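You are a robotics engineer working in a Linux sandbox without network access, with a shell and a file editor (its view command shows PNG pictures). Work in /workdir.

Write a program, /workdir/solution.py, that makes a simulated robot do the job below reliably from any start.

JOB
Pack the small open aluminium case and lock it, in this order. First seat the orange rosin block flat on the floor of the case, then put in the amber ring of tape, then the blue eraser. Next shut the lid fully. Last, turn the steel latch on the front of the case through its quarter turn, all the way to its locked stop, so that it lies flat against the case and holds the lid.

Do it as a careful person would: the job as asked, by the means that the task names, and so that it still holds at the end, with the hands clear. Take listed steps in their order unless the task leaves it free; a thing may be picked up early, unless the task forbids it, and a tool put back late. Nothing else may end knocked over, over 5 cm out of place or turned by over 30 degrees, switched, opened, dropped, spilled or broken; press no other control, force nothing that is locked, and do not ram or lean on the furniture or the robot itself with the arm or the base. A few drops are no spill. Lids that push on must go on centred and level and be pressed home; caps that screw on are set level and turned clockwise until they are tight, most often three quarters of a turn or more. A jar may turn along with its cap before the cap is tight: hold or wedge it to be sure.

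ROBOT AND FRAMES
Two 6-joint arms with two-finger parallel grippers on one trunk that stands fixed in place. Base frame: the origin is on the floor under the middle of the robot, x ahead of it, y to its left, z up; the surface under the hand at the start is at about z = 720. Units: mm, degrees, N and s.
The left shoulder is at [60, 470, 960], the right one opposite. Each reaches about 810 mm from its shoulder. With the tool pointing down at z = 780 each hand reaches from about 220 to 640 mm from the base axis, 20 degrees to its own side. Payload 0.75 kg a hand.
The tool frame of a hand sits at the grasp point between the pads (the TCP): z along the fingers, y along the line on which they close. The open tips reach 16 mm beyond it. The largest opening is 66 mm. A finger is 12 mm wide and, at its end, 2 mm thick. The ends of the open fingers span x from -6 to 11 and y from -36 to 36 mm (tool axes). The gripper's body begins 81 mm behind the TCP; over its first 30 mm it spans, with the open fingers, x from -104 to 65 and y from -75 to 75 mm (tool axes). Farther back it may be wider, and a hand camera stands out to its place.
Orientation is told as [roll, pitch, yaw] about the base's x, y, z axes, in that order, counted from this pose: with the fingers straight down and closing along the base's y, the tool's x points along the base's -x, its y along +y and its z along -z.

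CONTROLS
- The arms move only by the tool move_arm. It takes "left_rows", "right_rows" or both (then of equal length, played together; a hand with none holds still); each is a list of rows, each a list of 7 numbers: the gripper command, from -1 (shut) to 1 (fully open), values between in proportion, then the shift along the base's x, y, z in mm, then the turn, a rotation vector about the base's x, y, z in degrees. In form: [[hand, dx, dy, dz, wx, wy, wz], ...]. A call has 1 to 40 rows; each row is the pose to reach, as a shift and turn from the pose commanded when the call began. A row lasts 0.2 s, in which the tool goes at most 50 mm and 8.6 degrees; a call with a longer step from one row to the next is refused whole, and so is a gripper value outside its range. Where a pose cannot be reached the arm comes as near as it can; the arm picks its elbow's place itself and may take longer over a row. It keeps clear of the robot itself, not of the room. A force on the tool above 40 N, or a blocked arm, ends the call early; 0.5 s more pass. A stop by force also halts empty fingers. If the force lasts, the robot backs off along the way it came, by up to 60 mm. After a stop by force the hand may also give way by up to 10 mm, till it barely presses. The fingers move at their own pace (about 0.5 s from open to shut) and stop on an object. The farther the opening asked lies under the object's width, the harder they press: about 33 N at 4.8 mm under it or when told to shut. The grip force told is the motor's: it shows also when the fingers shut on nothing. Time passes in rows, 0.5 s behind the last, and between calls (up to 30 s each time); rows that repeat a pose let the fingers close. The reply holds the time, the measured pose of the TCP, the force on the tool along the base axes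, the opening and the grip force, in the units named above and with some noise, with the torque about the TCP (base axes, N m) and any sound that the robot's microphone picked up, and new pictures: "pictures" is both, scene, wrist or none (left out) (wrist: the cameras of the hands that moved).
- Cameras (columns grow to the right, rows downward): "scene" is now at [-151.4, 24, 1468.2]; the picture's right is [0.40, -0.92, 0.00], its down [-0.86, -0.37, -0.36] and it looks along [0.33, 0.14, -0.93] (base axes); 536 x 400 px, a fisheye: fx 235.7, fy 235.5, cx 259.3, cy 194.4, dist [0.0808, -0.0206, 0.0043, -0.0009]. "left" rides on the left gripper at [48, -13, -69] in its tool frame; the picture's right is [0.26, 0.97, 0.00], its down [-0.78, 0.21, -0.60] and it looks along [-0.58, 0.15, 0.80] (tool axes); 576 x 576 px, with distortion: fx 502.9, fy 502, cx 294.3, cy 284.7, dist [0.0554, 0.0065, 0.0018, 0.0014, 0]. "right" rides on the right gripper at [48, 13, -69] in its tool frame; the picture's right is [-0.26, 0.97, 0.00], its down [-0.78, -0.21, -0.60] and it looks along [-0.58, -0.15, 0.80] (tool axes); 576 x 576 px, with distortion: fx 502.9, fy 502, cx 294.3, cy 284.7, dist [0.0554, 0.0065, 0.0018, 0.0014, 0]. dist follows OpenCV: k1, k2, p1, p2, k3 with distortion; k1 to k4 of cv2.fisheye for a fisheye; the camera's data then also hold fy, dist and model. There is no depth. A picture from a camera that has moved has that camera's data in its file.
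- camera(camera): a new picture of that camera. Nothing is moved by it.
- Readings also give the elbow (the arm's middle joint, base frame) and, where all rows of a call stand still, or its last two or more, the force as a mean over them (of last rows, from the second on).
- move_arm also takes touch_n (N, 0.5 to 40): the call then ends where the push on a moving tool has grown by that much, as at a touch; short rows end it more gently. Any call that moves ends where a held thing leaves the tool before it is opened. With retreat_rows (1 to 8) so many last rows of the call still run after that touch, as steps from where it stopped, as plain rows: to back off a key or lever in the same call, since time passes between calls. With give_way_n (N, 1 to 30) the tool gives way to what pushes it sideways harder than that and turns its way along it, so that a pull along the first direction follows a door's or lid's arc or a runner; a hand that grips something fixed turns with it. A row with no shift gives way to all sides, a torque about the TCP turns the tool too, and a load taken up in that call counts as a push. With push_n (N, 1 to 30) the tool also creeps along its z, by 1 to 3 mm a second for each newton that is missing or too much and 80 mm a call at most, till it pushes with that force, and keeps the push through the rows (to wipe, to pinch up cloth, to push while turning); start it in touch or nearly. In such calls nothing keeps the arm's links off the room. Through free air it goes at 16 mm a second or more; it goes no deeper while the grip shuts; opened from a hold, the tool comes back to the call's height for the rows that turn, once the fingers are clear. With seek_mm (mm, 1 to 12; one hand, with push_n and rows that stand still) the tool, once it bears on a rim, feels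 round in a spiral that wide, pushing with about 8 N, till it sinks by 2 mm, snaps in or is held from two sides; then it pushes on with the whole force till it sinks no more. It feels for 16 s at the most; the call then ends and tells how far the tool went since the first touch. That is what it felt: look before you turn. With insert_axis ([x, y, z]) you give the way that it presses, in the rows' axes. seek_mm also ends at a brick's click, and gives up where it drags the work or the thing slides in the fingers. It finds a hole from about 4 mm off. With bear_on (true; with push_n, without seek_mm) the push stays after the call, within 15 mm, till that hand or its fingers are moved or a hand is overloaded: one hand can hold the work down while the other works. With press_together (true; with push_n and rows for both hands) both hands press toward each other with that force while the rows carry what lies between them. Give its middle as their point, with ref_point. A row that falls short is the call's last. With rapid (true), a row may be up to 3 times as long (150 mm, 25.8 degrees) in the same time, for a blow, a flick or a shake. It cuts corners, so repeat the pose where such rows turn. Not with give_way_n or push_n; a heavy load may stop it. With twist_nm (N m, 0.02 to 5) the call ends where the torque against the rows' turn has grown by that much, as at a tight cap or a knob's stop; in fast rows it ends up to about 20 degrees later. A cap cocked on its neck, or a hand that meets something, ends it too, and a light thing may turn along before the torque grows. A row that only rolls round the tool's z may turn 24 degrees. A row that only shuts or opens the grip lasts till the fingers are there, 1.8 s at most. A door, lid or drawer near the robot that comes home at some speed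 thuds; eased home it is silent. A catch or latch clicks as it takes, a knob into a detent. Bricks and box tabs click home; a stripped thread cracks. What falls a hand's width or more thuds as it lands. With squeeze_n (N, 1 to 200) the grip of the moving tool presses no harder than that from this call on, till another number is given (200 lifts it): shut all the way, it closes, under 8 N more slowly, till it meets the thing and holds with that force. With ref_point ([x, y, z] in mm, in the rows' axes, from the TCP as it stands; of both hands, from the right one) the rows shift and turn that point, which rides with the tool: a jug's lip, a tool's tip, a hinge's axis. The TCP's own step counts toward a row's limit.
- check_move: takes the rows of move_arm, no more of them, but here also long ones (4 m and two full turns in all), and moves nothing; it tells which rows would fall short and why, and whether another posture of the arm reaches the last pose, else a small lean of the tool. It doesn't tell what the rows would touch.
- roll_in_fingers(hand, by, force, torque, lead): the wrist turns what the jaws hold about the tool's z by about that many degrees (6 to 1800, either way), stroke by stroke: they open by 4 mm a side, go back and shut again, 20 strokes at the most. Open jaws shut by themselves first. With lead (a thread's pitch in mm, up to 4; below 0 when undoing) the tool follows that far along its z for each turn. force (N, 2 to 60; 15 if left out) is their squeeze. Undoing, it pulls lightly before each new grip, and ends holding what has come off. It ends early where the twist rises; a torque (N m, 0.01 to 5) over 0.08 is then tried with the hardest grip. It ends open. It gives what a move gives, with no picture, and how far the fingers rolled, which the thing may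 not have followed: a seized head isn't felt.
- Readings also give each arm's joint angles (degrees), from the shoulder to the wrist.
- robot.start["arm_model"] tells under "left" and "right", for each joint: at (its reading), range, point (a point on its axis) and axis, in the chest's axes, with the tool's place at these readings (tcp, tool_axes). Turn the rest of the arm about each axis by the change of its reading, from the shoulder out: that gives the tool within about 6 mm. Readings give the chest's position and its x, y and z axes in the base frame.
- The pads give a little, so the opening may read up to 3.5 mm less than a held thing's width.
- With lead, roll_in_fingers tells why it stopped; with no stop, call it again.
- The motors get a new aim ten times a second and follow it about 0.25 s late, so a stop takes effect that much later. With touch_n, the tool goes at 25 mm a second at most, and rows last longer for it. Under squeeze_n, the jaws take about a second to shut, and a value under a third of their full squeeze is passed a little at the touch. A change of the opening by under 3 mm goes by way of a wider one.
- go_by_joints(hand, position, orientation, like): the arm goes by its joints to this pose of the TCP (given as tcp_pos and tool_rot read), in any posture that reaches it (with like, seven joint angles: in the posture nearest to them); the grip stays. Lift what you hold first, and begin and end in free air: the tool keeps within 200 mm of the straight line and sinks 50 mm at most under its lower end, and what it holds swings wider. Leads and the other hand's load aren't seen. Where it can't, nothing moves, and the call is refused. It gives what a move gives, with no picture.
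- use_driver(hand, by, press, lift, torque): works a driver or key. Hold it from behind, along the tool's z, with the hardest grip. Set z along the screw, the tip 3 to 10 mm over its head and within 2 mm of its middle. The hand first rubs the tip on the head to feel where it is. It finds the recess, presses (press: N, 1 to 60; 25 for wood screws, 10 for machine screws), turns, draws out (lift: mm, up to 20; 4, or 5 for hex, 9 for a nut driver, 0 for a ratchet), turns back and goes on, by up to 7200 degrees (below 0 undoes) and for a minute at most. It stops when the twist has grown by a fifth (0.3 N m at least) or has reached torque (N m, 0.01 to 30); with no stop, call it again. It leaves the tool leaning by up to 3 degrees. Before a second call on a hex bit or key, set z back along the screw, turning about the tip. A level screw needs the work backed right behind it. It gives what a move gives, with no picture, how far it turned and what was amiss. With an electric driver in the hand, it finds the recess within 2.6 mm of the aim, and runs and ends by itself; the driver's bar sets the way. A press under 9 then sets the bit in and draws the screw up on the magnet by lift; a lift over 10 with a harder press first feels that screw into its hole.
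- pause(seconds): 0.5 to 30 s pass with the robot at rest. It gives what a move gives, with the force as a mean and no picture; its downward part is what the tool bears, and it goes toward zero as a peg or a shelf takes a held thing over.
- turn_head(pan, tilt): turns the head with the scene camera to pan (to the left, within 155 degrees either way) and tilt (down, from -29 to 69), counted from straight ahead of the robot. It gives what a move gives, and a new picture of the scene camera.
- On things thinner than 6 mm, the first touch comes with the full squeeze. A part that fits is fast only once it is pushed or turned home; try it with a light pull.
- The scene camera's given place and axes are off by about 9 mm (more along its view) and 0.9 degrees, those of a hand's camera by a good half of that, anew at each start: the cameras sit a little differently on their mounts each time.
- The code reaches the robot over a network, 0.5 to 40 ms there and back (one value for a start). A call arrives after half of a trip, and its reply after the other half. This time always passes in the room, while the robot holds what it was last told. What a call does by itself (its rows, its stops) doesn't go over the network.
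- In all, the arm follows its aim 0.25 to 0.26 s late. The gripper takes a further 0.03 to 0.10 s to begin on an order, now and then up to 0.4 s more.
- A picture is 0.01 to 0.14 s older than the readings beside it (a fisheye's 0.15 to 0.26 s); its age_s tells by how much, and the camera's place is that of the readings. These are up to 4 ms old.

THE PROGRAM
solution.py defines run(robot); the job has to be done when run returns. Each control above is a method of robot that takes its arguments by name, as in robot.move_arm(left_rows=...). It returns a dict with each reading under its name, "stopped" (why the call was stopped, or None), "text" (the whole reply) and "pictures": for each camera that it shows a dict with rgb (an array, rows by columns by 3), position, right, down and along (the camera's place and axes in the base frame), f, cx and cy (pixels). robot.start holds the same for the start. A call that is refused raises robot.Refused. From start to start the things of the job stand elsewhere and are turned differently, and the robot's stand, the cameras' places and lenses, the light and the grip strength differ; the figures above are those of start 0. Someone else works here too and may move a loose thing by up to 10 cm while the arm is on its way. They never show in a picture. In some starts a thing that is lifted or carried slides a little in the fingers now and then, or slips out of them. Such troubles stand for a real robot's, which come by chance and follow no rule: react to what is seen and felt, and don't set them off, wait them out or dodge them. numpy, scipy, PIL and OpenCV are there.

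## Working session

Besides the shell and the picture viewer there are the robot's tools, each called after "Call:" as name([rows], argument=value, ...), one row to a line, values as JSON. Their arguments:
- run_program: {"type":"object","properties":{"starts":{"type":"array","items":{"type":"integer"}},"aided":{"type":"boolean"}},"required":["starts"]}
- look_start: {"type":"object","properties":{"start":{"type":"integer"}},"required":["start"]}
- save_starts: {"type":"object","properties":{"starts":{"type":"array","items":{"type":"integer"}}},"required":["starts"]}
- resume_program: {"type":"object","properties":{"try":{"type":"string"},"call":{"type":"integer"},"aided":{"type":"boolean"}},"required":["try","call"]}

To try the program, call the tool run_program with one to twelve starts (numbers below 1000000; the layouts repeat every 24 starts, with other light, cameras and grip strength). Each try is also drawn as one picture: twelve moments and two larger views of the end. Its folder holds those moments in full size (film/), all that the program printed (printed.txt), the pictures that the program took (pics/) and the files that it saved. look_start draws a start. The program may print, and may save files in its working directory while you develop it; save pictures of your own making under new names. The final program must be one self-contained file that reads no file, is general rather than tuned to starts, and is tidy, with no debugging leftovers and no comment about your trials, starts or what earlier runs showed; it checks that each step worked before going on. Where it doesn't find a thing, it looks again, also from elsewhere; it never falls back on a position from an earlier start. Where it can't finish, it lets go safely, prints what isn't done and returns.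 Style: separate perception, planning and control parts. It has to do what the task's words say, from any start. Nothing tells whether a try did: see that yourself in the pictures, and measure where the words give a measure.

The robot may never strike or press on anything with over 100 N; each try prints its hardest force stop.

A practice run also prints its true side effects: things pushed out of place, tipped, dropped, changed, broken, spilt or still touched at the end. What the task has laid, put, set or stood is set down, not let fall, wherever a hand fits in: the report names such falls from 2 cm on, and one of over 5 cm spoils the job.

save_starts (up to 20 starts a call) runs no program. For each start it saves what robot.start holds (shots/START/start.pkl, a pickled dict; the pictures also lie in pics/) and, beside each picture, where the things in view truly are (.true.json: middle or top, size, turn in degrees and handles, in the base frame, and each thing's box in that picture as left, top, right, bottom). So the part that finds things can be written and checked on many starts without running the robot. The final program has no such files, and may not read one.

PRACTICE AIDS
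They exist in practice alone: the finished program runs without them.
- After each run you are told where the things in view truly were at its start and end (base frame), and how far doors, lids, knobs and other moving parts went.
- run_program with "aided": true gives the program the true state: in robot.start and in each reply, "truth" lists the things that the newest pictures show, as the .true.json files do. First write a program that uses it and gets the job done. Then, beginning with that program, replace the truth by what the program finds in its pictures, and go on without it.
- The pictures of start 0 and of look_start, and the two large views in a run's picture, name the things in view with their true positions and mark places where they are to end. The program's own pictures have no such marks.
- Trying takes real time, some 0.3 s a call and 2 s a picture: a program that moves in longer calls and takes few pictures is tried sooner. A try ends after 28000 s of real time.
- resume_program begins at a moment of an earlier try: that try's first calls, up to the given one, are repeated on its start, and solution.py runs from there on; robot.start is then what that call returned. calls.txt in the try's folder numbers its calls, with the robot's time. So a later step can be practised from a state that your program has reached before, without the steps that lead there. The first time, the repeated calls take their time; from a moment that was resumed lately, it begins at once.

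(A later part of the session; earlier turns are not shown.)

```bash
cd /workdir; cat > summ.py <<'E'
import json,pickle,sys
for s in range(28):
    th={}
    for c in ['scene','left','right']:
        try:
            for t in json.load(open(f'shots/{s}/pics/000_{c}.true.json'))['things']: th[t['name']]=t
        except Exception as e: print(e)
    st=pickle.load(open(f'shots/{s}/start.pkl','rb'))
    print('==',s,st['left_tcp_pos'],st['right_tcp_pos'],st.get('head pan, tilt'),st.get('chest position'), st['pictures']['scene']['position'])
    for n,t in th.items():
        t=dict(t);t.pop('box',None);t.pop('name')
        if 'curtain' in n: t={'centre':t['centre']}
        for k in ['moves','tilt']: t.pop(k,None)
        print('  ',n,json.dumps(t).replace('.0,',',').replace('.0]',']').replace('"',''))
E
python3 summ.py
```

```text
== 0 [274.3, 96.2, 1073.1] [317.1, -158.1, 1037.5] [23.4, 68.8] [0.1, -0.1, 960.1] [-151.4   24.  1468.2]
   rosin block {centre: [426, -242, 728], size: [36, 46, 16], yaw: 169, foot_top_z: [720, 736]}
   parts case {top: [470, 0, 723], size: [92, 60], yaw: -90.0}
   amber tape roll {centre: [271, -17, 726], size: [40, 39, 12], yaw: 30, foot_top_z: [720, 732]}
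   blue eraser {centre: [267, 97, 724], size: [50, 16, 8], yaw: -7, foot_top_z: [720, 728]}
   parts case lid {centre: [537, 0, 805], handles: [[540, -30, 843]], axis: [0, 1, 0], pivot: [509, 0, 770], now: 100, shut_open: [0, 100]}
   parts case latch {centre: [415, 0, 743], handles: [[393, 0, 746]], axis: [0, -1, 0], pivot: [429, 0, 742], now: 80, shut_open: [0, 80]}
   parts case handle {centre: [554, 0, 817], handles: [[556, 0, 834]], axis: [0, 1, 0], pivot: [549, 0, 791], now: 0, shut_open: [0, 178]}
   aluminium parts case {centre: [470, 0, 745], size: [108, 76, 50], yaw: -90, foot_top_z: [720, 770]}
   navy curtain {centre: [574, -482, 1033]}
== 1 [274.5, 93.8, 1069.1] [333.3, -119.2, 1026.8] [5.5, 37.2] [-0.2, 0.0, 960.0] [-110.5    9.3 1512.9]
   rosin block {centre: [375, -84, 728], size: [36, 46, 16], yaw: 167, foot_top_z: [720, 736]}
   parts case {top: [470, 0, 723], size: [92, 60], yaw: -90.0}
   amber tape roll {centre: [390, 49, 726], size: [40, 39, 12], yaw: -16, foot_top_z: [720, 732]}
   blue eraser {centre: [397, 167, 724], size: [50, 16, 8], yaw: 9, foot_top_z: [720, 728]}
   parts case lid {centre: [537, 0, 805], handles: [[540, -30, 843]], axis: [0, 1, 0], pivot: [509, 0, 770], now: 100, shut_open: [0, 100]}
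   parts case latch {centre: [415, 0, 743], handles: [[393, 0, 746]], axis: [0, -1, 0], pivot: [429, 0, 742], now: 80, shut_open: [0, 80]}
   parts case handle {centre: [554, 0, 817], handles: [[556, 0, 834]], axis: [0, 1, 0], pivot: [549, 0, 791], now: 0, shut_open: [0, 178]}
   aluminium parts case {centre: [470, 0, 745], size: [108, 76, 50], yaw: -90, foot_top_z: [720, 770]}
   navy curtain {centre: [574, -482, 1033]}
   alcohol bottle cap {centre: [719, -152, 822], size: [22, 22, 20], yaw: 72, foot_top_z: [812, 832]}
== 2 [365.0, 203.2, 1045.8] [390.0, -149.3, 954.9] [-9.4, 47.2] [0.1, -0.3, 960.1] [-120.1  -14.4 1496.5]
   rosin block {centre: [353, -44, 728], size: [36, 46, 16], yaw: -157, foot_top_z: [720, 736]}
   parts case {top: [420, 50, 723], size: [92, 60], yaw: -90.0}
   amber tape roll {centre: [244, -29, 726], size: [40, 39, 12], yaw: -32, foot_top_z: [720, 732]}
   blue eraser {centre: [362, 264, 724], size: [50, 16, 8], yaw: -117, foot_top_z: [720, 728]}
   parts case lid {centre: [487, 50, 805], handles: [[490, 20, 843]], axis: [0, 1, 0], pivot: [459, 50, 770], now: 100, shut_open: [0, 100]}
   parts case latch {centre: [365, 50, 743], handles: [[343, 50, 746]], axis: [0, -1, 0], pivot: [379, 50, 742], now: 80, shut_open: [0, 80]}
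   aluminium parts case {centre: [420, 50, 745], size: [108, 76, 50], yaw: -90, foot_top_z: [720, 770]}
   alcohol bottle cap {centre: [669, -102, 822], size: [22, 22, 20], yaw: 72, foot_top_z: [812, 832]}
   toothpick pot cap {centre: [659, -176, 784], size: [44, 43, 21], yaw: 90, foot_top_z: [774, 795]}
   navy curtain {centre: [524, -432, 1033]}
   toothpick {centre: [664, -186, 753], size: [2, 2, 59], yaw: 90, foot_top_z: [724, 783]}
   toothpick pot {centre: [659, -176, 752], size: [37, 37, 64], yaw: 90, foot_top_z: [720, 784]}
   alcohol bottle {centre: [669, -102, 766], size: [50, 28, 92], yaw: 72, foot_top_z: [720, 812]}
== 3 [334.5, 117.2, 1024.4] [306.2, -177.4, 1072.9] [-32.0, 62.9] [0.0, 0.2, 960.2] [-148.5  -36.7 1474.8]
   rosin block {centre: [365, -151, 728], size: [36, 46, 16], yaw: 128, foot_top_z: [720, 736]}
   blue eraser {centre: [291, 154, 724], size: [50, 16, 8], yaw: 113, foot_top_z: [720, 728]}
   parts case lid {centre: [537, -50, 805], handles: [[540, -80, 843]], axis: [0, 1, 0], pivot: [509, -50, 770], now: 100, shut_open: [0, 100]}
   parts case latch {centre: [415, -50, 743], handles: [[393, -50, 746]], axis: [0, -1, 0], pivot: [429, -50, 742], now: 80, shut_open: [0, 80]}
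   parts case handle {centre: [554, -50, 817], handles: [[556, -50, 834]], axis: [0, 1, 0], pivot: [549, -50, 791], now: 0, shut_open: [0, 178]}
   aluminium parts case {centre: [470, -50, 745], size: [108, 76, 50], yaw: -90, foot_top_z: [720, 770]}
   glass screen guard {centre: [602, 121, 720], size: [152, 72, 1], yaw: 142, foot_top_z: [720, 721]}
   repair book cover {centre: [595, 288, 734], handles: [[599, 340, 734]], axis: [1, -0.07, 0], pivot: [592, 236, 734], now: -0, shut_open: [0, 180]}
   sealed cleaner tin {centre: [679, 23, 788], size: [58, 40, 136], yaw: 83, foot_top_z: [720, 856]}
   repair book {centre: [595, 288, 727], size: [105, 144, 14], yaw: 86, foot_top_z: [720, 733]}
   navy curtain {centre: [574, -532, 1033]}
== 4 [342.7, 88.1, 995.1] [441.7, -304.0, 1003.8] [3.4, 32.9] [0.1, 0.1, 960.0] [-107.4    6.  1520.1]
   rosin block {centre: [321, -284, 728], size: [36, 46, 16], yaw: -64, foot_top_z: [720, 736]}
   parts case {top: [470, -50, 723], size: [92, 60], yaw: -90.0}
   amber tape roll {centre: [384, 76, 726], size: [40, 39, 12], yaw: 50, foot_top_z: [720, 732]}
   blue eraser {centre: [263, 35, 724], size: [50, 16, 8], yaw: 82, foot_top_z: [720, 728]}
   parts case lid {centre: [537, -50, 805], handles: [[540, -80, 843]], axis: [0, 1, 0], pivot: [509, -50, 770], now: 100, shut_open: [0, 100]}
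   parts case latch {centre: [415, -50, 743], handles: [[393, -50, 746]], axis: [0, -1, 0], pivot: [429, -50, 742], now: 80, shut_open: [0, 80]}
   navy curtain {centre: [574, -532, 1033]}
   aluminium parts case {centre: [470, -50, 745], size: [108, 76, 50], yaw: -90, foot_top_z: [720, 770]}
   toothpick pot cap {centre: [709, -276, 784], size: [44, 43, 21], yaw: 90, foot_top_z: [774, 795]}
   alcohol bottle cap {centre: [719, -202, 822], size: [22, 22, 20], yaw: 72, foot_top_z: [812, 832]}
   toothpick {centre: [714, -286, 753], size: [2, 2, 59], yaw: 90, foot_top_z: [724, 783]}
   toothpick pot {centre: [709, -276, 752], size: [37, 37, 64], yaw: 90, foot_top_z: [720, 784]}
== 5 [392.2, 143.5, 976.7] [373.3, -248.7, 1010.7] [-2.5, 42.4] [-0.1, -0.1, 960.0] [-114.4   -4.1 1504.1]
   rosin block {centre: [311, -233, 728], size: [36, 46, 16], yaw: 25, foot_top_z: [720, 736]}
   amber tape roll {centre: [241, 56, 726], size: [40, 39, 12], yaw: 171, foot_top_z: [720, 732]}
   blue eraser {centre: [403, 156, 724], size: [50, 16, 8], yaw: 90, foot_top_z: [720, 728]}
   parts case lid {centre: [537, -50, 805], handles: [[540, -80, 843]], axis: [0, 1, 0], pivot: [509, -50, 770], now: 100, shut_open: [0, 100]}
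   aluminium parts case {centre: [470, -50, 745], size: [108, 76, 50], yaw: -90, foot_top_z: [720, 770]}
   glass screen guard {centre: [602, 121, 720], size: [152, 72, 1], yaw: 142, foot_top_z: [720, 721]}
   navy curtain {centre: [574, -532, 1033]}
   repair book cover {centre: [595, 288, 734], handles: [[599, 340, 734]], axis: [1, -0.07, 0], pivot: [592, 236, 734], now: -0, shut_open: [0, 180]}
   repair book {centre: [595, 288, 727], size: [105, 144, 14], yaw: 86, foot_top_z: [720, 733]}
   sealed cleaner tin {centre: [679, 23, 788], size: [58, 40, 136], yaw: 83, foot_top_z: [720, 856]}
   steel parts dish {centre: [540, 405, 728], size: [88, 86, 15], yaw: 90, foot_top_z: [720, 735]}
   white wiping rag {centre: [693, 163, 724], corners: [[693, 64, 721], [721, 80, 728], [726, 242, 722], [696, 257, 721]], top_z: 732, own_corners: [[693, 64, 721], [629, 156, 721], [696, 257, 721], [631, 171, 723]], lies_open: 0.58}
   alcohol bottle cap {centre: [719, -202, 822], size: [22, 22, 20], yaw: 72, foot_top_z: [812, 832]}
   lamp lower arm {centre: [789, 158, 942], axis: [-0.83, -0.56, 0], pivot: [768, 188, 770], now: -0, shut_open: [-15, 35]}
   phone display {centre: [727, 17, 792], size: [157, 77, 2], yaw: 173, foot_top_z: [720, 864]}
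   toothpick pot cap {centre: [709, -276, 784], size: [44, 43, 21], yaw: 90, foot_top_z: [774, 795]}
== 6 [387.6, 157.0, 982.8] [321.5, -148.5, 1029.4] [11.4, 42.8] [-0.1, -0.1, 960.1] [-116.4   18.4 1503.6]
   rosin block {centre: [258, -142, 728], size: [36, 46, 16], yaw: -75, foot_top_z: [720, 736]}
   parts case {top: [470, -50, 723], size: [92, 60], yaw: -90.0}
   amber tape roll {centre: [239, 63, 726], size: [40, 39, 12], yaw: -14, foot_top_z: [720, 732]}
   blue eraser {centre: [291, 144, 724], size: [50, 16, 8], yaw: 178, foot_top_z: [720, 728]}
   parts case lid {centre: [537, -50, 805], handles: [[540, -80, 843]], axis: [0, 1, 0], pivot: [509, -50, 770], now: 100, shut_open: [0, 100]}
   parts case latch {centre: [415, -50, 743], handles: [[393, -50, 746]], axis: [0, -1, 0], pivot: [429, -50, 742], now: 80, shut_open: [0, 80]}
   parts case handle {centre: [554, -50, 817], handles: [[556, -50, 834]], axis: [0, 1, 0], pivot: [549, -50, 791], now: 0, shut_open: [0, 178]}
   aluminium parts case {centre: [470, -50, 745], size: [108, 76, 50], yaw: -90, foot_top_z: [720, 770]}
   glass screen guard {centre: [602, 121, 720], size: [152, 72, 1], yaw: 142, foot_top_z: [720, 721]}
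   repair book cover {centre: [595, 288, 734], handles: [[599, 340, 734]], axis: [1, -0.07, 0], pivot: [592, 236, 734], now: -0, shut_open: [0, 180]}
   repair book {centre: [595, 288, 727], size: [105, 144, 14], yaw: 86, foot_top_z: [720, 733]}
   sealed cleaner tin {centre: [679, 23, 788], size: [58, 40, 136], yaw: 83, foot_top_z: [720, 856]}
   steel parts dish {centre: [540, 405, 728], size: [88, 86, 15], yaw: 90, foot_top_z: [720, 735]}
   white wiping rag {centre: [693, 163, 724], corners: [[693, 64, 721], [721, 80, 728], [726, 242, 722], [696, 257, 721]], top_z: 732, own_corners: [[693, 64, 721], [629, 156, 721], [696, 257, 721], [631, 171, 723]], lies_open: 0.58}
   lamp lower arm {centre: [789, 158, 942], axis: [-0.83, -0.56, 0], pivot: [768, 188, 770], now: -0, shut_open: [-15, 35]}
   phone display {centre: [727, 17, 792], size: [157, 77, 2], yaw: 173, foot_top_z: [720, 864]}
== 7 [321.1, 149.7, 1061.7] [319.9, -151.1, 1019.1] [21.9, 39.6] [0.2, 0.2, 960.1] [-118.7   35.5 1508.7]
   rosin block {centre: [294, -47, 728], size: [36, 46, 16], yaw: 19, foot_top_z: [720, 736]}
   parts case {top: [470, 0, 723], size: [92, 60], yaw: -90.0}
   amber tape roll {centre: [341, 90, 726], size: [40, 39, 12], yaw: -122, foot_top_z: [720, 732]}
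   blue eraser {centre: [336, 177, 724], size: [50, 16, 8], yaw: -9, foot_top_z: [720, 728]}
   parts case lid {centre: [537, 0, 805], handles: [[540, -30, 843]], axis: [0, 1, 0], pivot: [509, 0, 770], now: 100, shut_open: [0, 100]}
   parts case latch {centre: [415, 0, 743], handles: [[393, 0, 746]], axis: [0, -1, 0], pivot: [429, 0, 742], now: 80, shut_open: [0, 80]}
   aluminium parts case {centre: [470, 0, 745], size: [108, 76, 50], yaw: -90, foot_top_z: [720, 770]}
   navy curtain {centre: [574, -482, 1033]}
   glass screen guard {centre: [602, 171, 720], size: [152, 72, 1], yaw: 142, foot_top_z: [720, 721]}
   alcohol bottle cap {centre: [719, -152, 822], size: [22, 22, 20], yaw: 72, foot_top_z: [812, 832]}
== 8 [261.0, 126.2, 1085.0] [269.1, -108.4, 1073.0] [23.6, 39.1] [-0.0, 0.0, 960.0] [-116.4   39.5 1507. ]
   rosin block {centre: [266, -82, 728], size: [36, 46, 16], yaw: -7, foot_top_z: [720, 736]}
   parts case {top: [420, 0, 723], size: [92, 60], yaw: -90.0}
   amber tape roll {centre: [328, 35, 726], size: [40, 39, 12], yaw: -133, foot_top_z: [720, 732]}
   blue eraser {centre: [258, 160, 724], size: [50, 16, 8], yaw: 36, foot_top_z: [720, 728]}
   parts case lid {centre: [487, 0, 805], handles: [[490, -30, 843]], axis: [0, 1, 0], pivot: [459, 0, 770], now: 100, shut_open: [0, 100]}
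   parts case latch {centre: [365, 0, 743], handles: [[343, 0, 746]], axis: [0, -1, 0], pivot: [379, 0, 742], now: 80, shut_open: [0, 80]}
   parts case handle {centre: [504, 0, 817], handles: [[506, 0, 834]], axis: [0, 1, 0], pivot: [499, 0, 791], now: 0, shut_open: [0, 178]}
   aluminium parts case {centre: [420, 0, 745], size: [108, 76, 50], yaw: -90, foot_top_z: [720, 770]}
== 9 [323.6, 144.7, 1046.5] [271.9, -101.1, 1078.4] [18.5, 57.7] [-0.0, 0.3, 960.0] [-134.9   24.2 1481.5]
   rosin block {centre: [362, -163, 728], size: [36, 46, 16], yaw: 14, foot_top_z: [720, 736]}
   parts case {top: [420, 50, 723], size: [92, 60], yaw: -90.0}
   amber tape roll {centre: [278, 56, 726], size: [40, 39, 12], yaw: 127, foot_top_z: [720, 732]}
   blue eraser {centre: [286, 246, 724], size: [50, 16, 8], yaw: -90, foot_top_z: [720, 728]}
   parts case lid {centre: [487, 50, 805], handles: [[490, 20, 843]], axis: [0, 1, 0], pivot: [459, 50, 770], now: 100, shut_open: [0, 100]}
   parts case latch {centre: [365, 50, 743], handles: [[343, 50, 746]], axis: [0, -1, 0], pivot: [379, 50, 742], now: 80, shut_open: [0, 80]}
   parts case handle {centre: [504, 50, 817], handles: [[506, 50, 834]], axis: [0, 1, 0], pivot: [499, 50, 791], now: 0, shut_open: [0, 178]}
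   aluminium parts case {centre: [420, 50, 745], size: [108, 76, 50], yaw: -90, foot_top_z: [720, 770]}
   sealed cleaner tin {centre: [629, 123, 788], size: [58, 40, 136], yaw: 83, foot_top_z: [720, 856]}
   glass screen guard {centre: [552, 221, 720], size: [152, 72, 1], yaw: 142, foot_top_z: [720, 721]}
   navy curtain {centre: [524, -432, 1033]}
   phone display {centre: [677, 117, 792], size: [157, 77, 2], yaw: 173, foot_top_z: [720, 864]}
   lamp lower arm {centre: [739, 258, 942], axis: [-0.83, -0.56, 0], pivot: [718, 288, 770], now: -0, shut_open: [-15, 35]}
== 10 [346.6, 71.3, 978.7] [404.5, -243.7, 1029.2] [-35.6, 40.0] [-0.2, -0.2, 960.1] [-129.9  -55.2 1508.1]
   rosin block {centre: [288, -207, 728], size: [36, 46, 16], yaw: -53, foot_top_z: [720, 736]}
   parts case {top: [420, -50, 723], size: [92, 60], yaw: -90.0}
   amber tape roll {centre: [289, 43, 726], size: [40, 39, 12], yaw: -164, foot_top_z: [720, 732]}
   blue eraser {centre: [348, 106, 724], size: [50, 16, 8], yaw: 35, foot_top_z: [720, 728]}
   parts case lid {centre: [487, -50, 805], handles: [[490, -80, 843]], axis: [0, 1, 0], pivot: [459, -50, 770], now: 100, shut_open: [0, 100]}
   parts case latch {centre: [365, -50, 743], handles: [[343, -50, 746]], axis: [0, -1, 0], pivot: [379, -50, 742], now: 80, shut_open: [0, 80]}
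   parts case handle {centre: [504, -50, 817], handles: [[506, -50, 834]], axis: [0, 1, 0], pivot: [499, -50, 791], now: 0, shut_open: [0, 178]}
   aluminium parts case {centre: [420, -50, 745], size: [108, 76, 50], yaw: -90, foot_top_z: [720, 770]}
   navy curtain {centre: [524, -532, 1033]}
   glass screen guard {centre: [552, 121, 720], size: [152, 72, 1], yaw: 142, foot_top_z: [720, 721]}
   alcohol bottle cap {centre: [669, -202, 822], size: [22, 22, 20], yaw: 72, foot_top_z: [812, 832]}
   sealed cleaner tin {centre: [629, 23, 788], size: [58, 40, 136], yaw: 83, foot_top_z: [720, 856]}
   toothpick pot cap {centre: [659, -276, 784], size: [44, 43, 21], yaw: 90, foot_top_z: [774, 795]}
< truncated lines 144-273 >
...case latch {centre: [415, 0, 743], handles: [[393, 0, 746]], axis: [0, -1, 0], pivot: [429, 0, 742], now: 80, shut_open: [0, 80]}
   parts case handle {centre: [554, 0, 817], handles: [[556, 0, 834]], axis: [0, 1, 0], pivot: [549, 0, 791], now: 0, shut_open: [0, 178]}
   aluminium parts case {centre: [470, 0, 745], size: [108, 76, 50], yaw: -90, foot_top_z: [720, 770]}
   glass screen guard {centre: [602, 171, 720], size: [152, 72, 1], yaw: 142, foot_top_z: [720, 721]}
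   sealed cleaner tin {centre: [679, 74, 788], size: [58, 40, 136], yaw: 83, foot_top_z: [720, 856]}
   repair book cover {centre: [595, 338, 734], handles: [[599, 390, 734]], axis: [1, -0.07, 0], pivot: [591, 286, 734], now: -0, shut_open: [0, 180]}
   repair book {centre: [595, 338, 727], size: [105, 144, 14], yaw: 86, foot_top_z: [720, 733]}
   phone display {centre: [727, 68, 792], size: [157, 77, 2], yaw: 173, foot_top_z: [720, 864]}
   white wiping rag {centre: [693, 213, 724], corners: [[693, 115, 721], [721, 131, 728], [726, 292, 722], [696, 307, 721]], top_z: 732, own_corners: [[693, 115, 721], [628, 207, 721], [696, 307, 721], [631, 221, 723]], lies_open: 0.58}
   lamp lower arm {centre: [789, 208, 942], axis: [-0.83, -0.56, 0], pivot: [768, 238, 770], now: -0, shut_open: [-15, 35]}
   nipper handle {centre: [737, 140, 728], axis: [0.03, -0.11, -0.99], pivot: [728, 109, 724], now: -0, shut_open: [0, 28]}
   steel parts dish {centre: [540, 455, 728], size: [88, 86, 15], yaw: 90, foot_top_z: [720, 735]}
== 20 [320.2, 151.2, 1028.7] [315.6, -160.5, 1034.1] [28.0, 45.0] [0.1, -0.1, 960.1] [-127.2   42.3 1500. ]
   rosin block {centre: [365, -162, 728], size: [36, 46, 16], yaw: -76, foot_top_z: [720, 736]}
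   parts case {top: [470, 0, 723], size: [92, 60], yaw: -90.0}
   amber tape roll {centre: [264, -49, 726], size: [40, 39, 12], yaw: -97, foot_top_z: [720, 732]}
   blue eraser {centre: [391, 255, 724], size: [50, 16, 8], yaw: -83, foot_top_z: [720, 728]}
   parts case lid {centre: [537, 0, 805], handles: [[540, -30, 843]], axis: [0, 1, 0], pivot: [509, 0, 770], now: 100, shut_open: [0, 100]}
   parts case latch {centre: [415, 0, 743], handles: [[393, 0, 746]], axis: [0, -1, 0], pivot: [429, 0, 742], now: 80, shut_open: [0, 80]}
   parts case handle {centre: [554, 0, 817], handles: [[556, 0, 834]], axis: [0, 1, 0], pivot: [549, 0, 791], now: 0, shut_open: [0, 178]}
   aluminium parts case {centre: [470, 0, 745], size: [108, 76, 50], yaw: -90, foot_top_z: [720, 770]}
   navy curtain {centre: [574, -482, 1033]}
   glass screen guard {centre: [602, 171, 720], size: [152, 72, 1], yaw: 142, foot_top_z: [720, 721]}
   sealed cleaner tin {centre: [679, 73, 788], size: [58, 40, 136], yaw: 83, foot_top_z: [720, 856]}
   repair book cover {centre: [595, 338, 734], handles: [[599, 390, 734]], axis: [1, -0.07, 0], pivot: [592, 286, 734], now: -0, shut_open: [0, 180]}
== 21 [333.1, 120.3, 1024.8] [360.8, -211.6, 1047.0] [14.0, 55.1] [0.1, 0.0, 959.8] [-130.    19.2 1485.1]
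   rosin block {centre: [349, -269, 728], size: [36, 46, 16], yaw: 10, foot_top_z: [720, 736]}
   parts case {top: [420, -50, 723], size: [92, 60], yaw: -90.0}
   amber tape roll {centre: [363, 69, 726], size: [40, 39, 12], yaw: -132, foot_top_z: [720, 732]}
   parts case lid {centre: [487, -50, 805], handles: [[490, -80, 843]], axis: [0, 1, 0], pivot: [459, -50, 770], now: 100, shut_open: [0, 100]}
   parts case latch {centre: [365, -50, 743], handles: [[343, -50, 746]], axis: [0, -1, 0], pivot: [379, -50, 742], now: 80, shut_open: [0, 80]}
   aluminium parts case {centre: [420, -50, 745], size: [108, 76, 50], yaw: -90, foot_top_z: [720, 770]}
   navy curtain {centre: [524, -532, 1033]}
   glass screen guard {centre: [552, 121, 720], size: [152, 72, 1], yaw: 142, foot_top_z: [720, 721]}
   alcohol bottle cap {centre: [669, -202, 822], size: [22, 22, 20], yaw: 72, foot_top_z: [812, 832]}
   sealed cleaner tin {centre: [629, 23, 788], size: [58, 40, 136], yaw: 83, foot_top_z: [720, 856]}
   repair book cover {centre: [545, 288, 734], handles: [[549, 340, 734]], axis: [1, -0.07, 0], pivot: [542, 236, 734], now: -0, shut_open: [0, 180]}
   toothpick pot cap {centre: [659, -276, 784], size: [44, 43, 21], yaw: 90, foot_top_z: [774, 795]}
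   repair book {centre: [545, 288, 727], size: [105, 144, 14], yaw: 86, foot_top_z: [720, 733]}
   toothpick {centre: [654, -272, 753], size: [2, 2, 59], yaw: 90, foot_top_z: [724, 783]}
   lamp lower arm {centre: [739, 158, 942], axis: [-0.83, -0.56, 0], pivot: [718, 188, 770], now: -0, shut_open: [-15, 35]}
== 22 [371.2, 193.0, 1034.1] [326.8, -136.5, 1013.2] [16.7, 65.6] [-0.1, -0.0, 960.1] [-144.5   18.7 1471.8]
   rosin block {centre: [375, -198, 728], size: [36, 46, 16], yaw: -32, foot_top_z: [720, 736]}
   parts case {top: [420, 50, 723], size: [92, 60], yaw: -90.0}
   amber tape roll {centre: [319, 72, 726], size: [40, 39, 12], yaw: 155, foot_top_z: [720, 732]}
   parts case lid {centre: [487, 50, 805], handles: [[490, 20, 843]], axis: [0, 1, 0], pivot: [459, 50, 770], now: 100, shut_open: [0, 100]}
   aluminium parts case {centre: [420, 50, 745], size: [108, 76, 50], yaw: -90, foot_top_z: [720, 770]}
   navy curtain {centre: [524, -432, 1033]}
   glass screen guard {centre: [552, 221, 720], size: [152, 72, 1], yaw: 142, foot_top_z: [720, 721]}
   sealed cleaner tin {centre: [629, 123, 788], size: [58, 40, 136], yaw: 83, foot_top_z: [720, 856]}
   lamp lower arm {centre: [739, 258, 942], axis: [-0.83, -0.56, 0], pivot: [718, 288, 770], now: -0, shut_open: [-15, 35]}
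   alcohol bottle cap {centre: [669, -102, 822], size: [22, 22, 20], yaw: 72, foot_top_z: [812, 832]}
   repair book cover {centre: [545, 388, 734], handles: [[549, 440, 734]], axis: [1, -0.07, 0], pivot: [542, 336, 734], now: -0, shut_open: [0, 180]}
   phone display {centre: [677, 117, 792], size: [157, 77, 2], yaw: 173, foot_top_z: [720, 864]}
   repair book {centre: [545, 388, 727], size: [105, 144, 14], yaw: 86, foot_top_z: [720, 733]}
   toothpick pot cap {centre: [659, -176, 784], size: [44, 43, 21], yaw: 90, foot_top_z: [774, 795]}
   toothpick {centre: [650, -179, 753], size: [2, 2, 59], yaw: 90, foot_top_z: [724, 783]}
   white wiping rag {centre: [643, 263, 724], corners: [[643, 164, 721], [671, 180, 728], [676, 342, 722], [646, 357, 721]], top_z: 732, own_corners: [[643, 164, 721], [579, 256, 721], [646, 357, 721], [581, 271, 723]], lies_open: 0.58}
== 23 [421.2, 307.8, 1033.3] [347.8, -66.3, 1011.4] [-24.8, 68.8] [-0.2, 0.0, 960.0] [-151.3  -25.8 1466.2]
   rosin block {centre: [322, 33, 728], size: [36, 46, 16], yaw: 76, foot_top_z: [720, 736]}
   parts case {top: [420, 50, 723], size: [92, 60], yaw: -90.0}
   amber tape roll {centre: [247, 96, 726], size: [40, 39, 12], yaw: 85, foot_top_z: [720, 732]}
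   blue eraser {centre: [283, 162, 724], size: [50, 16, 8], yaw: 172, foot_top_z: [720, 728]}
   parts case lid {centre: [487, 50, 805], handles: [[490, 20, 843]], axis: [0, 1, 0], pivot: [459, 50, 770], now: 100, shut_open: [0, 100]}
   parts case latch {centre: [365, 50, 743], handles: [[343, 50, 746]], axis: [0, -1, 0], pivot: [379, 50, 742], now: 80, shut_open: [0, 80]}
   parts case handle {centre: [503, 50, 817], handles: [[506, 50, 834]], axis: [0, 1, 0], pivot: [499, 50, 791], now: 0, shut_open: [0, 178]}
   aluminium parts case {centre: [420, 50, 745], size: [108, 76, 50], yaw: -90, foot_top_z: [720, 770]}
   repair book cover {centre: [545, 388, 734], handles: [[549, 440, 734]], axis: [1, -0.07, 0], pivot: [541, 336, 734], now: -0, shut_open: [0, 180]}
   lamp lower arm {centre: [739, 258, 942], axis: [-0.83, -0.56, 0], pivot: [718, 288, 770], now: -0, shut_open: [-15, 35]}
   repair book {centre: [545, 388, 727], size: [105, 144, 14], yaw: 86, foot_top_z: [720, 733]}
   glass screen guard {centre: [552, 221, 720], size: [152, 72, 1], yaw: 142, foot_top_z: [720, 721]}
   steel parts dish {centre: [490, 505, 728], size: [88, 86, 15], yaw: 90, foot_top_z: [720, 735]}
   sealed cleaner tin {centre: [629, 124, 788], size: [58, 40, 136], yaw: 83, foot_top_z: [720, 856]}
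   alcohol bottle cap {centre: [669, -102, 822], size: [22, 22, 20], yaw: 72, foot_top_z: [812, 832]}
   white wiping rag {centre: [643, 263, 724], corners: [[643, 165, 721], [671, 181, 728], [676, 342, 722], [646, 357, 721]], top_z: 732, own_corners: [[643, 165, 721], [578, 257, 721], [646, 357, 721], [581, 271, 723]], lies_open: 0.58}
== 24 [279.8, 77.7, 1058.9] [326.6, -136.5, 1017.6] [-13.0, 40.5] [-0.2, 0.0, 960.1] [-115.1  -21.3 1507.2]
   rosin block {centre: [426, -242, 728], size: [36, 46, 16], yaw: 169, foot_top_z: [720, 736]}
   parts case {top: [470, 0, 723], size: [92, 60], yaw: -90.0}
   amber tape roll {centre: [271, -17, 726], size: [40, 39, 12], yaw: 30, foot_top_z: [720, 732]}
   blue eraser {centre: [267, 97, 724], size: [50, 16, 8], yaw: -7, foot_top_z: [720, 728]}
   parts case lid {centre: [537, 0, 805], handles: [[540, -30, 843]], axis: [0, 1, 0], pivot: [509, 0, 770], now: 100, shut_open: [0, 100]}
   parts case latch {centre: [415, 0, 743], handles: [[393, 0, 746]], axis: [0, -1, 0], pivot: [429, 0, 742], now: 80, shut_open: [0, 80]}
   parts case handle {centre: [554, 0, 817], handles: [[556, 0, 834]], axis: [0, 1, 0], pivot: [549, 0, 791], now: 0, shut_open: [0, 178]}
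   aluminium parts case {centre: [470, 0, 745], size: [108, 76, 50], yaw: -90, foot_top_z: [720, 770]}
   navy curtain {centre: [574, -482, 1033]}
   alcohol bottle cap {centre: [719, -152, 822], size: [22, 22, 20], yaw: 72, foot_top_z: [812, 832]}
== 25 [374.1, 186.5, 1021.7] [325.1, -140.8, 1030.2] [18.3, 67.1] [0.1, -0.0, 960.0] [-147.2   19.7 1470.1]
   rosin block {centre: [375, -84, 728], size: [36, 46, 16], yaw: 167, foot_top_z: [720, 736]}
   amber tape roll {centre: [390, 49, 726], size: [40, 39, 12], yaw: -16, foot_top_z: [720, 732]}
   blue eraser {centre: [397, 167, 724], size: [50, 16, 8], yaw: 9, foot_top_z: [720, 728]}
   parts case lid {centre: [537, 0, 805], handles: [[540, -30, 843]], axis: [0, 1, 0], pivot: [509, 0, 770], now: 100, shut_open: [0, 100]}
   parts case latch {centre: [415, 0, 743], handles: [[393, 0, 746]], axis: [0, -1, 0], pivot: [429, 0, 742], now: 80, shut_open: [0, 80]}
   parts case handle {centre: [554, 0, 817], handles: [[556, 0, 834]], axis: [0, 1, 0], pivot: [549, 0, 791], now: 0, shut_open: [0, 178]}
   aluminium parts case {centre: [470, 0, 745], size: [108, 76, 50], yaw: -90, foot_top_z: [720, 770]}
   glass screen guard {centre: [602, 171, 720], size: [152, 72, 1], yaw: 142, foot_top_z: [720, 721]}
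   repair book cover {centre: [595, 338, 734], handles: [[599, 390, 734]], axis: [1, -0.07, 0], pivot: [592, 286, 734], now: -0, shut_open: [0, 180]}
   repair book {centre: [595, 338, 727], size: [105, 144, 14], yaw: 86, foot_top_z: [720, 733]}
   sealed cleaner tin {centre: [679, 73, 788], size: [58, 40, 136], yaw: 83, foot_top_z: [720, 856]}
   lamp lower arm {centre: [789, 208, 942], axis: [-0.83, -0.56, 0], pivot: [768, 238, 770], now: -0, shut_open: [-15, 35]}
   navy curtain {centre: [574, -482, 1033]}
   steel parts dish {centre: [540, 455, 728], size: [88, 86, 15], yaw: 90, foot_top_z: [720, 735]}
   white wiping rag {centre: [693, 213, 724], corners: [[693, 114, 721], [721, 130, 728], [726, 292, 722], [696, 307, 721]], top_z: 732, own_corners: [[693, 114, 721], [629, 206, 721], [696, 307, 721], [631, 221, 723]], lies_open: 0.58}
   phone display {centre: [727, 67, 792], size: [157, 77, 2], yaw: 173, foot_top_z: [720, 864]}
== 26 [404.2, 246.2, 1021.8] [280.6, -73.1, 1070.0] [29.6, 68.8] [0.1, 0.0, 960.1] [-154.4   30.  1468.2]
   rosin block {centre: [353, -44, 728], size: [36, 46, 16], yaw: -158, foot_top_z: [720, 736]}
   parts case {top: [420, 50, 723], size: [92, 60], yaw: -90.0}
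   amber tape roll {centre: [244, -29, 726], size: [40, 39, 12], yaw: -32, foot_top_z: [720, 732]}
   blue eraser {centre: [362, 264, 724], size: [50, 16, 8], yaw: -117, foot_top_z: [720, 728]}
   parts case lid {centre: [487, 50, 805], handles: [[490, 20, 843]], axis: [0, 1, 0], pivot: [459, 50, 770], now: 100, shut_open: [0, 100]}
   parts case latch {centre: [365, 50, 743], handles: [[343, 50, 746]], axis: [0, -1, 0], pivot: [379, 50, 742], now: 80, shut_open: [0, 80]}
   parts case handle {centre: [504, 50, 817], handles: [[506, 50, 834]], axis: [0, 1, 0], pivot: [499, 50, 791], now: 0, shut_open: [0, 178]}
   glass screen guard {centre: [552, 221, 720], size: [152, 72, 1], yaw: 142, foot_top_z: [720, 721]}
   aluminium parts case {centre: [420, 50, 745], size: [108, 76, 50], yaw: -90, foot_top_z: [720, 770]}
   lamp lower arm {centre: [739, 258, 942], axis: [-0.83, -0.56, 0], pivot: [718, 288, 770], now: -0, shut_open: [-15, 35]}
   sealed cleaner tin {centre: [629, 123, 788], size: [58, 40, 136], yaw: 83, foot_top_z: [720, 856]}
   repair book cover {centre: [545, 388, 734], handles: [[549, 440, 734]], axis: [1, -0.07, 0], pivot: [542, 336, 734], now: -0, shut_open: [0, 180]}
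   repair book {centre: [545, 388, 727], size: [105, 144, 14], yaw: 86, foot_top_z: [720, 733]}
   phone display {centre: [677, 117, 792], size: [157, 77, 2], yaw: 173, foot_top_z: [720, 864]}
   white wiping rag {centre: [643, 263, 724], corners: [[643, 164, 721], [671, 180, 728], [676, 342, 722], [646, 357, 721]], top_z: 732, own_corners: [[643, 164, 721], [579, 256, 721], [646, 357, 721], [581, 271, 723]], lies_open: 0.58}
   lamp upper arm {centre: [764, 204, 1186], handles: [[764, 191, 1191]], axis: [-0.83, -0.56, 0], pivot: [757, 231, 1093], now: -0, shut_open: [-30, 30]}
== 27 [328.9, 132.1, 1029.8] [423.1, -285.7, 1042.3] [-15.3, 37.0] [0.0, 0.0, 959.9] [-113.3  -25.6 1513.2]
   rosin block {centre: [365, -151, 728], size: [36, 46, 16], yaw: 128, foot_top_z: [720, 736]}
   parts case {top: [470, -50, 723], size: [92, 60], yaw: -90.0}
   amber tape roll {centre: [228, 20, 726], size: [40, 39, 12], yaw: -174, foot_top_z: [720, 732]}
   blue eraser {centre: [291, 154, 724], size: [50, 16, 8], yaw: 113, foot_top_z: [720, 728]}
   parts case lid {centre: [537, -50, 805], handles: [[540, -80, 843]], axis: [0, 1, 0], pivot: [509, -50, 770], now: 100, shut_open: [0, 100]}
   parts case latch {centre: [415, -50, 743], handles: [[393, -50, 746]], axis: [0, -1, 0], pivot: [429, -50, 742], now: 80, shut_open: [0, 80]}
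   navy curtain {centre: [574, -532, 1033]}
   parts case handle {centre: [554, -50, 817], handles: [[556, -50, 834]], axis: [0, 1, 0], pivot: [549, -50, 791], now: 0, shut_open: [0, 178]}
   aluminium parts case {centre: [470, -50, 745], size: [108, 76, 50], yaw: -90, foot_top_z: [720, 770]}
   alcohol bottle cap {centre: [719, -202, 822], size: [22, 22, 20], yaw: 72, foot_top_z: [812, 832]}
   toothpick pot cap {centre: [709, -276, 784], size: [44, 43, 21], yaw: 90, foot_top_z: [774, 795]}
   toothpick {centre: [714, -286, 753], size: [2, 2, 59], yaw: 90, foot_top_z: [724, 783]}
   toothpick pot {centre: [709, -276, 752], size: [37, 37, 64], yaw: 90, foot_top_z: [720, 784]}
```

```bash
cd /workdir; cat > summ.py <<'E'
import json,pickle,sys
for s in range(24):
    th={}
    for c in ['scene','left','right']:
        for t in json.load(open(f'shots/{s}/pics/000_{c}.true.json'))['things']: th[t['name']]=t
    o=[]
    for n in ['aluminium parts case','rosin block','amber tape roll','blue eraser']:
        t=th.get(n)
        o.append('%4d %4d %4d'%(t['centre'][0],t['centre'][1],t['yaw']) if t else '      --      ')
    print('%2d'%s,' | '.join(o))
E
python3 summ.py; python3 -c "
import pickle
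st=pickle.load(open('shots/0/start.pkl','rb'))
for k,v in st.items():
    if k=='pictures':
        for c,p in v.items(): print(c,{a:(b if a!='rgb' else b.shape) for a,b in p.items()})
    else: print(k,':',v)
"
```

```text
 0  470    0  -90 |  426 -242  169 |  271  -17   30 |  267   97   -7
 1  470    0  -90 |  375  -84  167 |  390   49  -16 |  397  167    9
 2  420   50  -90 |  353  -44 -157 |  244  -29  -32 |  362  264 -117
 3  470  -50  -90 |  365 -151  128 |       --       |  291  154  113
 4  470  -50  -90 |  321 -284  -64 |  384   76   50 |  263   35   82
 5  470  -50  -90 |  311 -233   25 |  241   56  171 |  403  156   90
 6  470  -50  -90 |  258 -142  -75 |  239   63  -14 |  291  144  178
 7  470    0  -90 |  294  -47   19 |  341   90 -122 |  336  177   -9
 8  420    0  -90 |  266  -82   -7 |  328   35 -133 |  258  160   36
 9  420   50  -90 |  362 -163   14 |  278   56  127 |  286  246  -90
10  420  -50  -90 |  288 -207  -53 |  289   43 -164 |  348  106   35
11  420  -50  -90 |  313 -183 -153 |  263   69  -34 |  294   -6  170
12  420    0  -90 |  296 -208   17 |       --       |  265  139   -2
13  470    0  -90 |  388  -53  174 |  332   82   -9 |  389  172 -129
14  470  -50  -90 |  366 -133 -147 |  321    1  -41 |  440  199  -41
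15  470    0  -90 |  296 -125   63 |  338  155  -64 |  419  144  149
16  420    0  -90 |  295  -82   90 |  246   52  -59 |  292  182  112
17  520    0  -90 |  416 -220 -106 |  289  -25  -25 |  483  234 -131
18  420   50  -90 |  282 -163   77 |  246  -62  132 |       --      
19  470    0  -90 |  413 -232   50 |       --       |  440  107 -171
20  470    0  -90 |  365 -162  -76 |  264  -49  -97 |  391  255  -83
21  420  -50  -90 |  349 -269   10 |  363   69 -132 |       --      
22  420   50  -90 |  375 -198  -32 |  319   72  155 |       --      
23  420   50  -90 |  322   33   76 |  247   96   85 |  283  162  172
stopped : None
text : time_s: 0.0
left_tcp_pos: [274.3, 96.2, 1073.1]
left_tool_rot: [0.7, 0.3, 0.0]
left_ft_force: [-0.3, 0.4, -0.2]
left_torque: [-0.04, 0.02, 0.02]
left_width: 66.0
left_gripper_force: 0.0
left_joint angles: [60.2, 15.1, 0.0, 67.5, -0.1, 98.1, 60.2]
left_elbow: [125.4, 351.0, 1232.1]
right_tcp_pos: [317.1, -158.1, 1037.5]
right_tool_rot: [-0.5, 0.5, 0.1]
right_ft_force: [0.0, -0.1, -0.2]
right_torque: [0.06, -0.04, 0.03]
right_width: 66.0
right_gripper_force: 0.1
right_joint angles: [50.5, 9.2, 0.0, 82.5, 0.1, 89.0, 50.4]
right_elbow: [128.1, -384.9, 1246.6]
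chest position: [0.1, -0.1, 960.1]
chest axes: [[1.0, 0.0, 0.0], [0.0, 1.0, 0.0], [0.0, 0.0, 1.0]]
head pan, tilt: [23.4, 68.8]
time_s : 0.0
left_tcp_pos : [274.3, 96.2, 1073.1]
left_tool_rot : [0.7, 0.3, 0.0]
left_ft_force : [-0.3, 0.4, -0.2]
left_torque : [-0.04, 0.02, 0.02]
left_width : 66.0
left_gripper_force : 0.0
left_joint angles : [60.2, 15.1, 0.0, 67.5, -0.1, 98.1, 60.2]
left_elbow : [125.4, 351.0, 1232.1]
right_tcp_pos : [317.1, -158.1, 1037.5]
right_tool_rot : [-0.5, 0.5, 0.1]
right_ft_force : [0.0, -0.1, -0.2]
right_torque : [0.06, -0.04, 0.03]
right_width : 66.0
right_gripper_force : 0.1
right_joint angles : [50.5, 9.2, 0.0, 82.5, 0.1, 89.0, 50.4]
right_elbow : [128.1, -384.9, 1246.6]
chest position : [0.1, -0.1, 960.1]
chest axes : [[1.0, 0.0, 0.0], [0.0, 1.0, 0.0], [0.0, 0.0, 1.0]]
head pan, tilt : [23.4, 68.8]
scene {'position': array([-151.4,   24. , 1468.2]), 'right': array([ 0.3971, -0.9178,  0.    ]), 'down': array([-0.8554, -0.3701, -0.3624]), 'along': array([ 0.3326,  0.1439, -0.932 ]), 'f': 235.7, 'cx': 259.3, 'cy': 194.4, 'fy': 235.5, 'dist': array([ 0.0808, -0.0206,  0.0043, -0.0009]), 'model': 'fisheye', 'age_s': 0.183, 'rgb': (400, 536, 3)}
right {'position': array([ 269.2, -144.9, 1106.9]), 'right': array([ 0.2551,  0.9669, -0.0107]), 'down': array([ 0.7801, -0.1993,  0.593 ]), 'along': array([ 0.5712, -0.1597, -0.8051]), 'f': 502.9, 'cx': 294.3, 'cy': 284.7, 'fy': 502.0, 'dist': array([0.0554, 0.0065, 0.0018, 0.0014, 0.    ]), 'model': 'radial', 'age_s': 0.031, 'rgb': (576, 576, 3)}
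left {'position': array([ 226.6,   82.4, 1142.5]), 'right': array([-0.2563,  0.9665,  0.012 ]), 'down': array([0.7778, 0.1989, 0.5963]), 'along': array([ 0.5739,  0.1622, -0.8028]), 'f': 502.9, 'cx': 294.3, 'cy': 284.7, 'fy': 502.0, 'dist': array([0.0554, 0.0065, 0.0018, 0.0014, 0.    ]), 'model': 'radial', 'age_s': 0.025, 'rgb': (576, 576, 3)}
arm_model : {'left': {'at': [60.21, 15.13, 0.0, 67.46, -0.05, 98.14, 60.18], 'range': [[-175.0, 175.0], [-104.0, 70.0], [0.0, 0.0], [2.0, 178.0], [-175.0, 175.0], [-105.0, 126.0], [-175.0, 175.0]], 'point': [[60.0, 470.0, -48.0], [60.0, 470.0, 0.0], [60.0, 470.0, 0.0], [127.5, 352.1, 274.1], [226.0, 180.0, 299.8], [275.3, 94.0, 312.7], [274.7, 95.2, 208.0]], 'axis': [[0.0, 0.0, -1.0], [0.8678, 0.4969, 0.0], [0.0, 0.0, 0.0], [0.8678, 0.4969, 0.0], [-0.4927, 0.8606, -0.129], [0.8678, 0.497, 0.0009], [0.0055, -0.0115, 0.9999]], 'slides': [False, False, False, False, False, False, False], 'tcp': [274.3, 96.3, 113.0], 'tool_axes': [[-1.0, -0.0005, 0.0047], [-0.0005, 0.9999, 0.0115], [-0.0047, 0.0115, -0.9999]]}, 'right': {'at': [50.49, 9.24, 0.0, 82.51, 0.05, 88.98, 50.38], 'range': [[-175.0, 175.0], [-104.0, 70.0], [0.0, 0.0], [2.0, 178.0], [-175.0, 175.0], [-105.0, 126.0], [-175.0, 175.0]], 'point': [[60.0, -470.0, -48.1], [60.0, -470.0, 0.0], [60.0, -470.0, 0.0], [128.0, -387.5, 286.5], [255.2, -233.3, 280.4], [318.8, -156.1, 277.4], [317.9, -157.1, 172.6]], 'axis': [[0.0, 0.0, 1.0], [-0.7715, 0.6362, 0.0], [0.0, 0.0, 0.0], [-0.7715, 0.6362, 0.0], [0.6359, 0.7711, -0.0306], [-0.7715, 0.6363, 0.0009], [-0.0088, -0.0093, -0.9999]], 'slides': [False, False, False, False, False, False, False], 'tcp': [317.1, -158.0, 77.6], 'tool_axes': [[-1.0, -0.001, 0.008], [-0.0011, 1.0, -0.0093], [-0.008, -0.0093, -0.9999]]}}
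```

```bash
cd /workdir; python3 -c "
from PIL import Image
import numpy as np
ims=[np.array(Image.open(f'shots/{s}/pics/000_scene.png').convert('RGB')) for s in [1,2,3,4,5,8,9,10,11]]
Image.fromarray(np.vstack([np.hstack(ims[i*3:i*3+3]) for i in range(3)])).save('pics/m.png')
"
```

```text
(no output)
```

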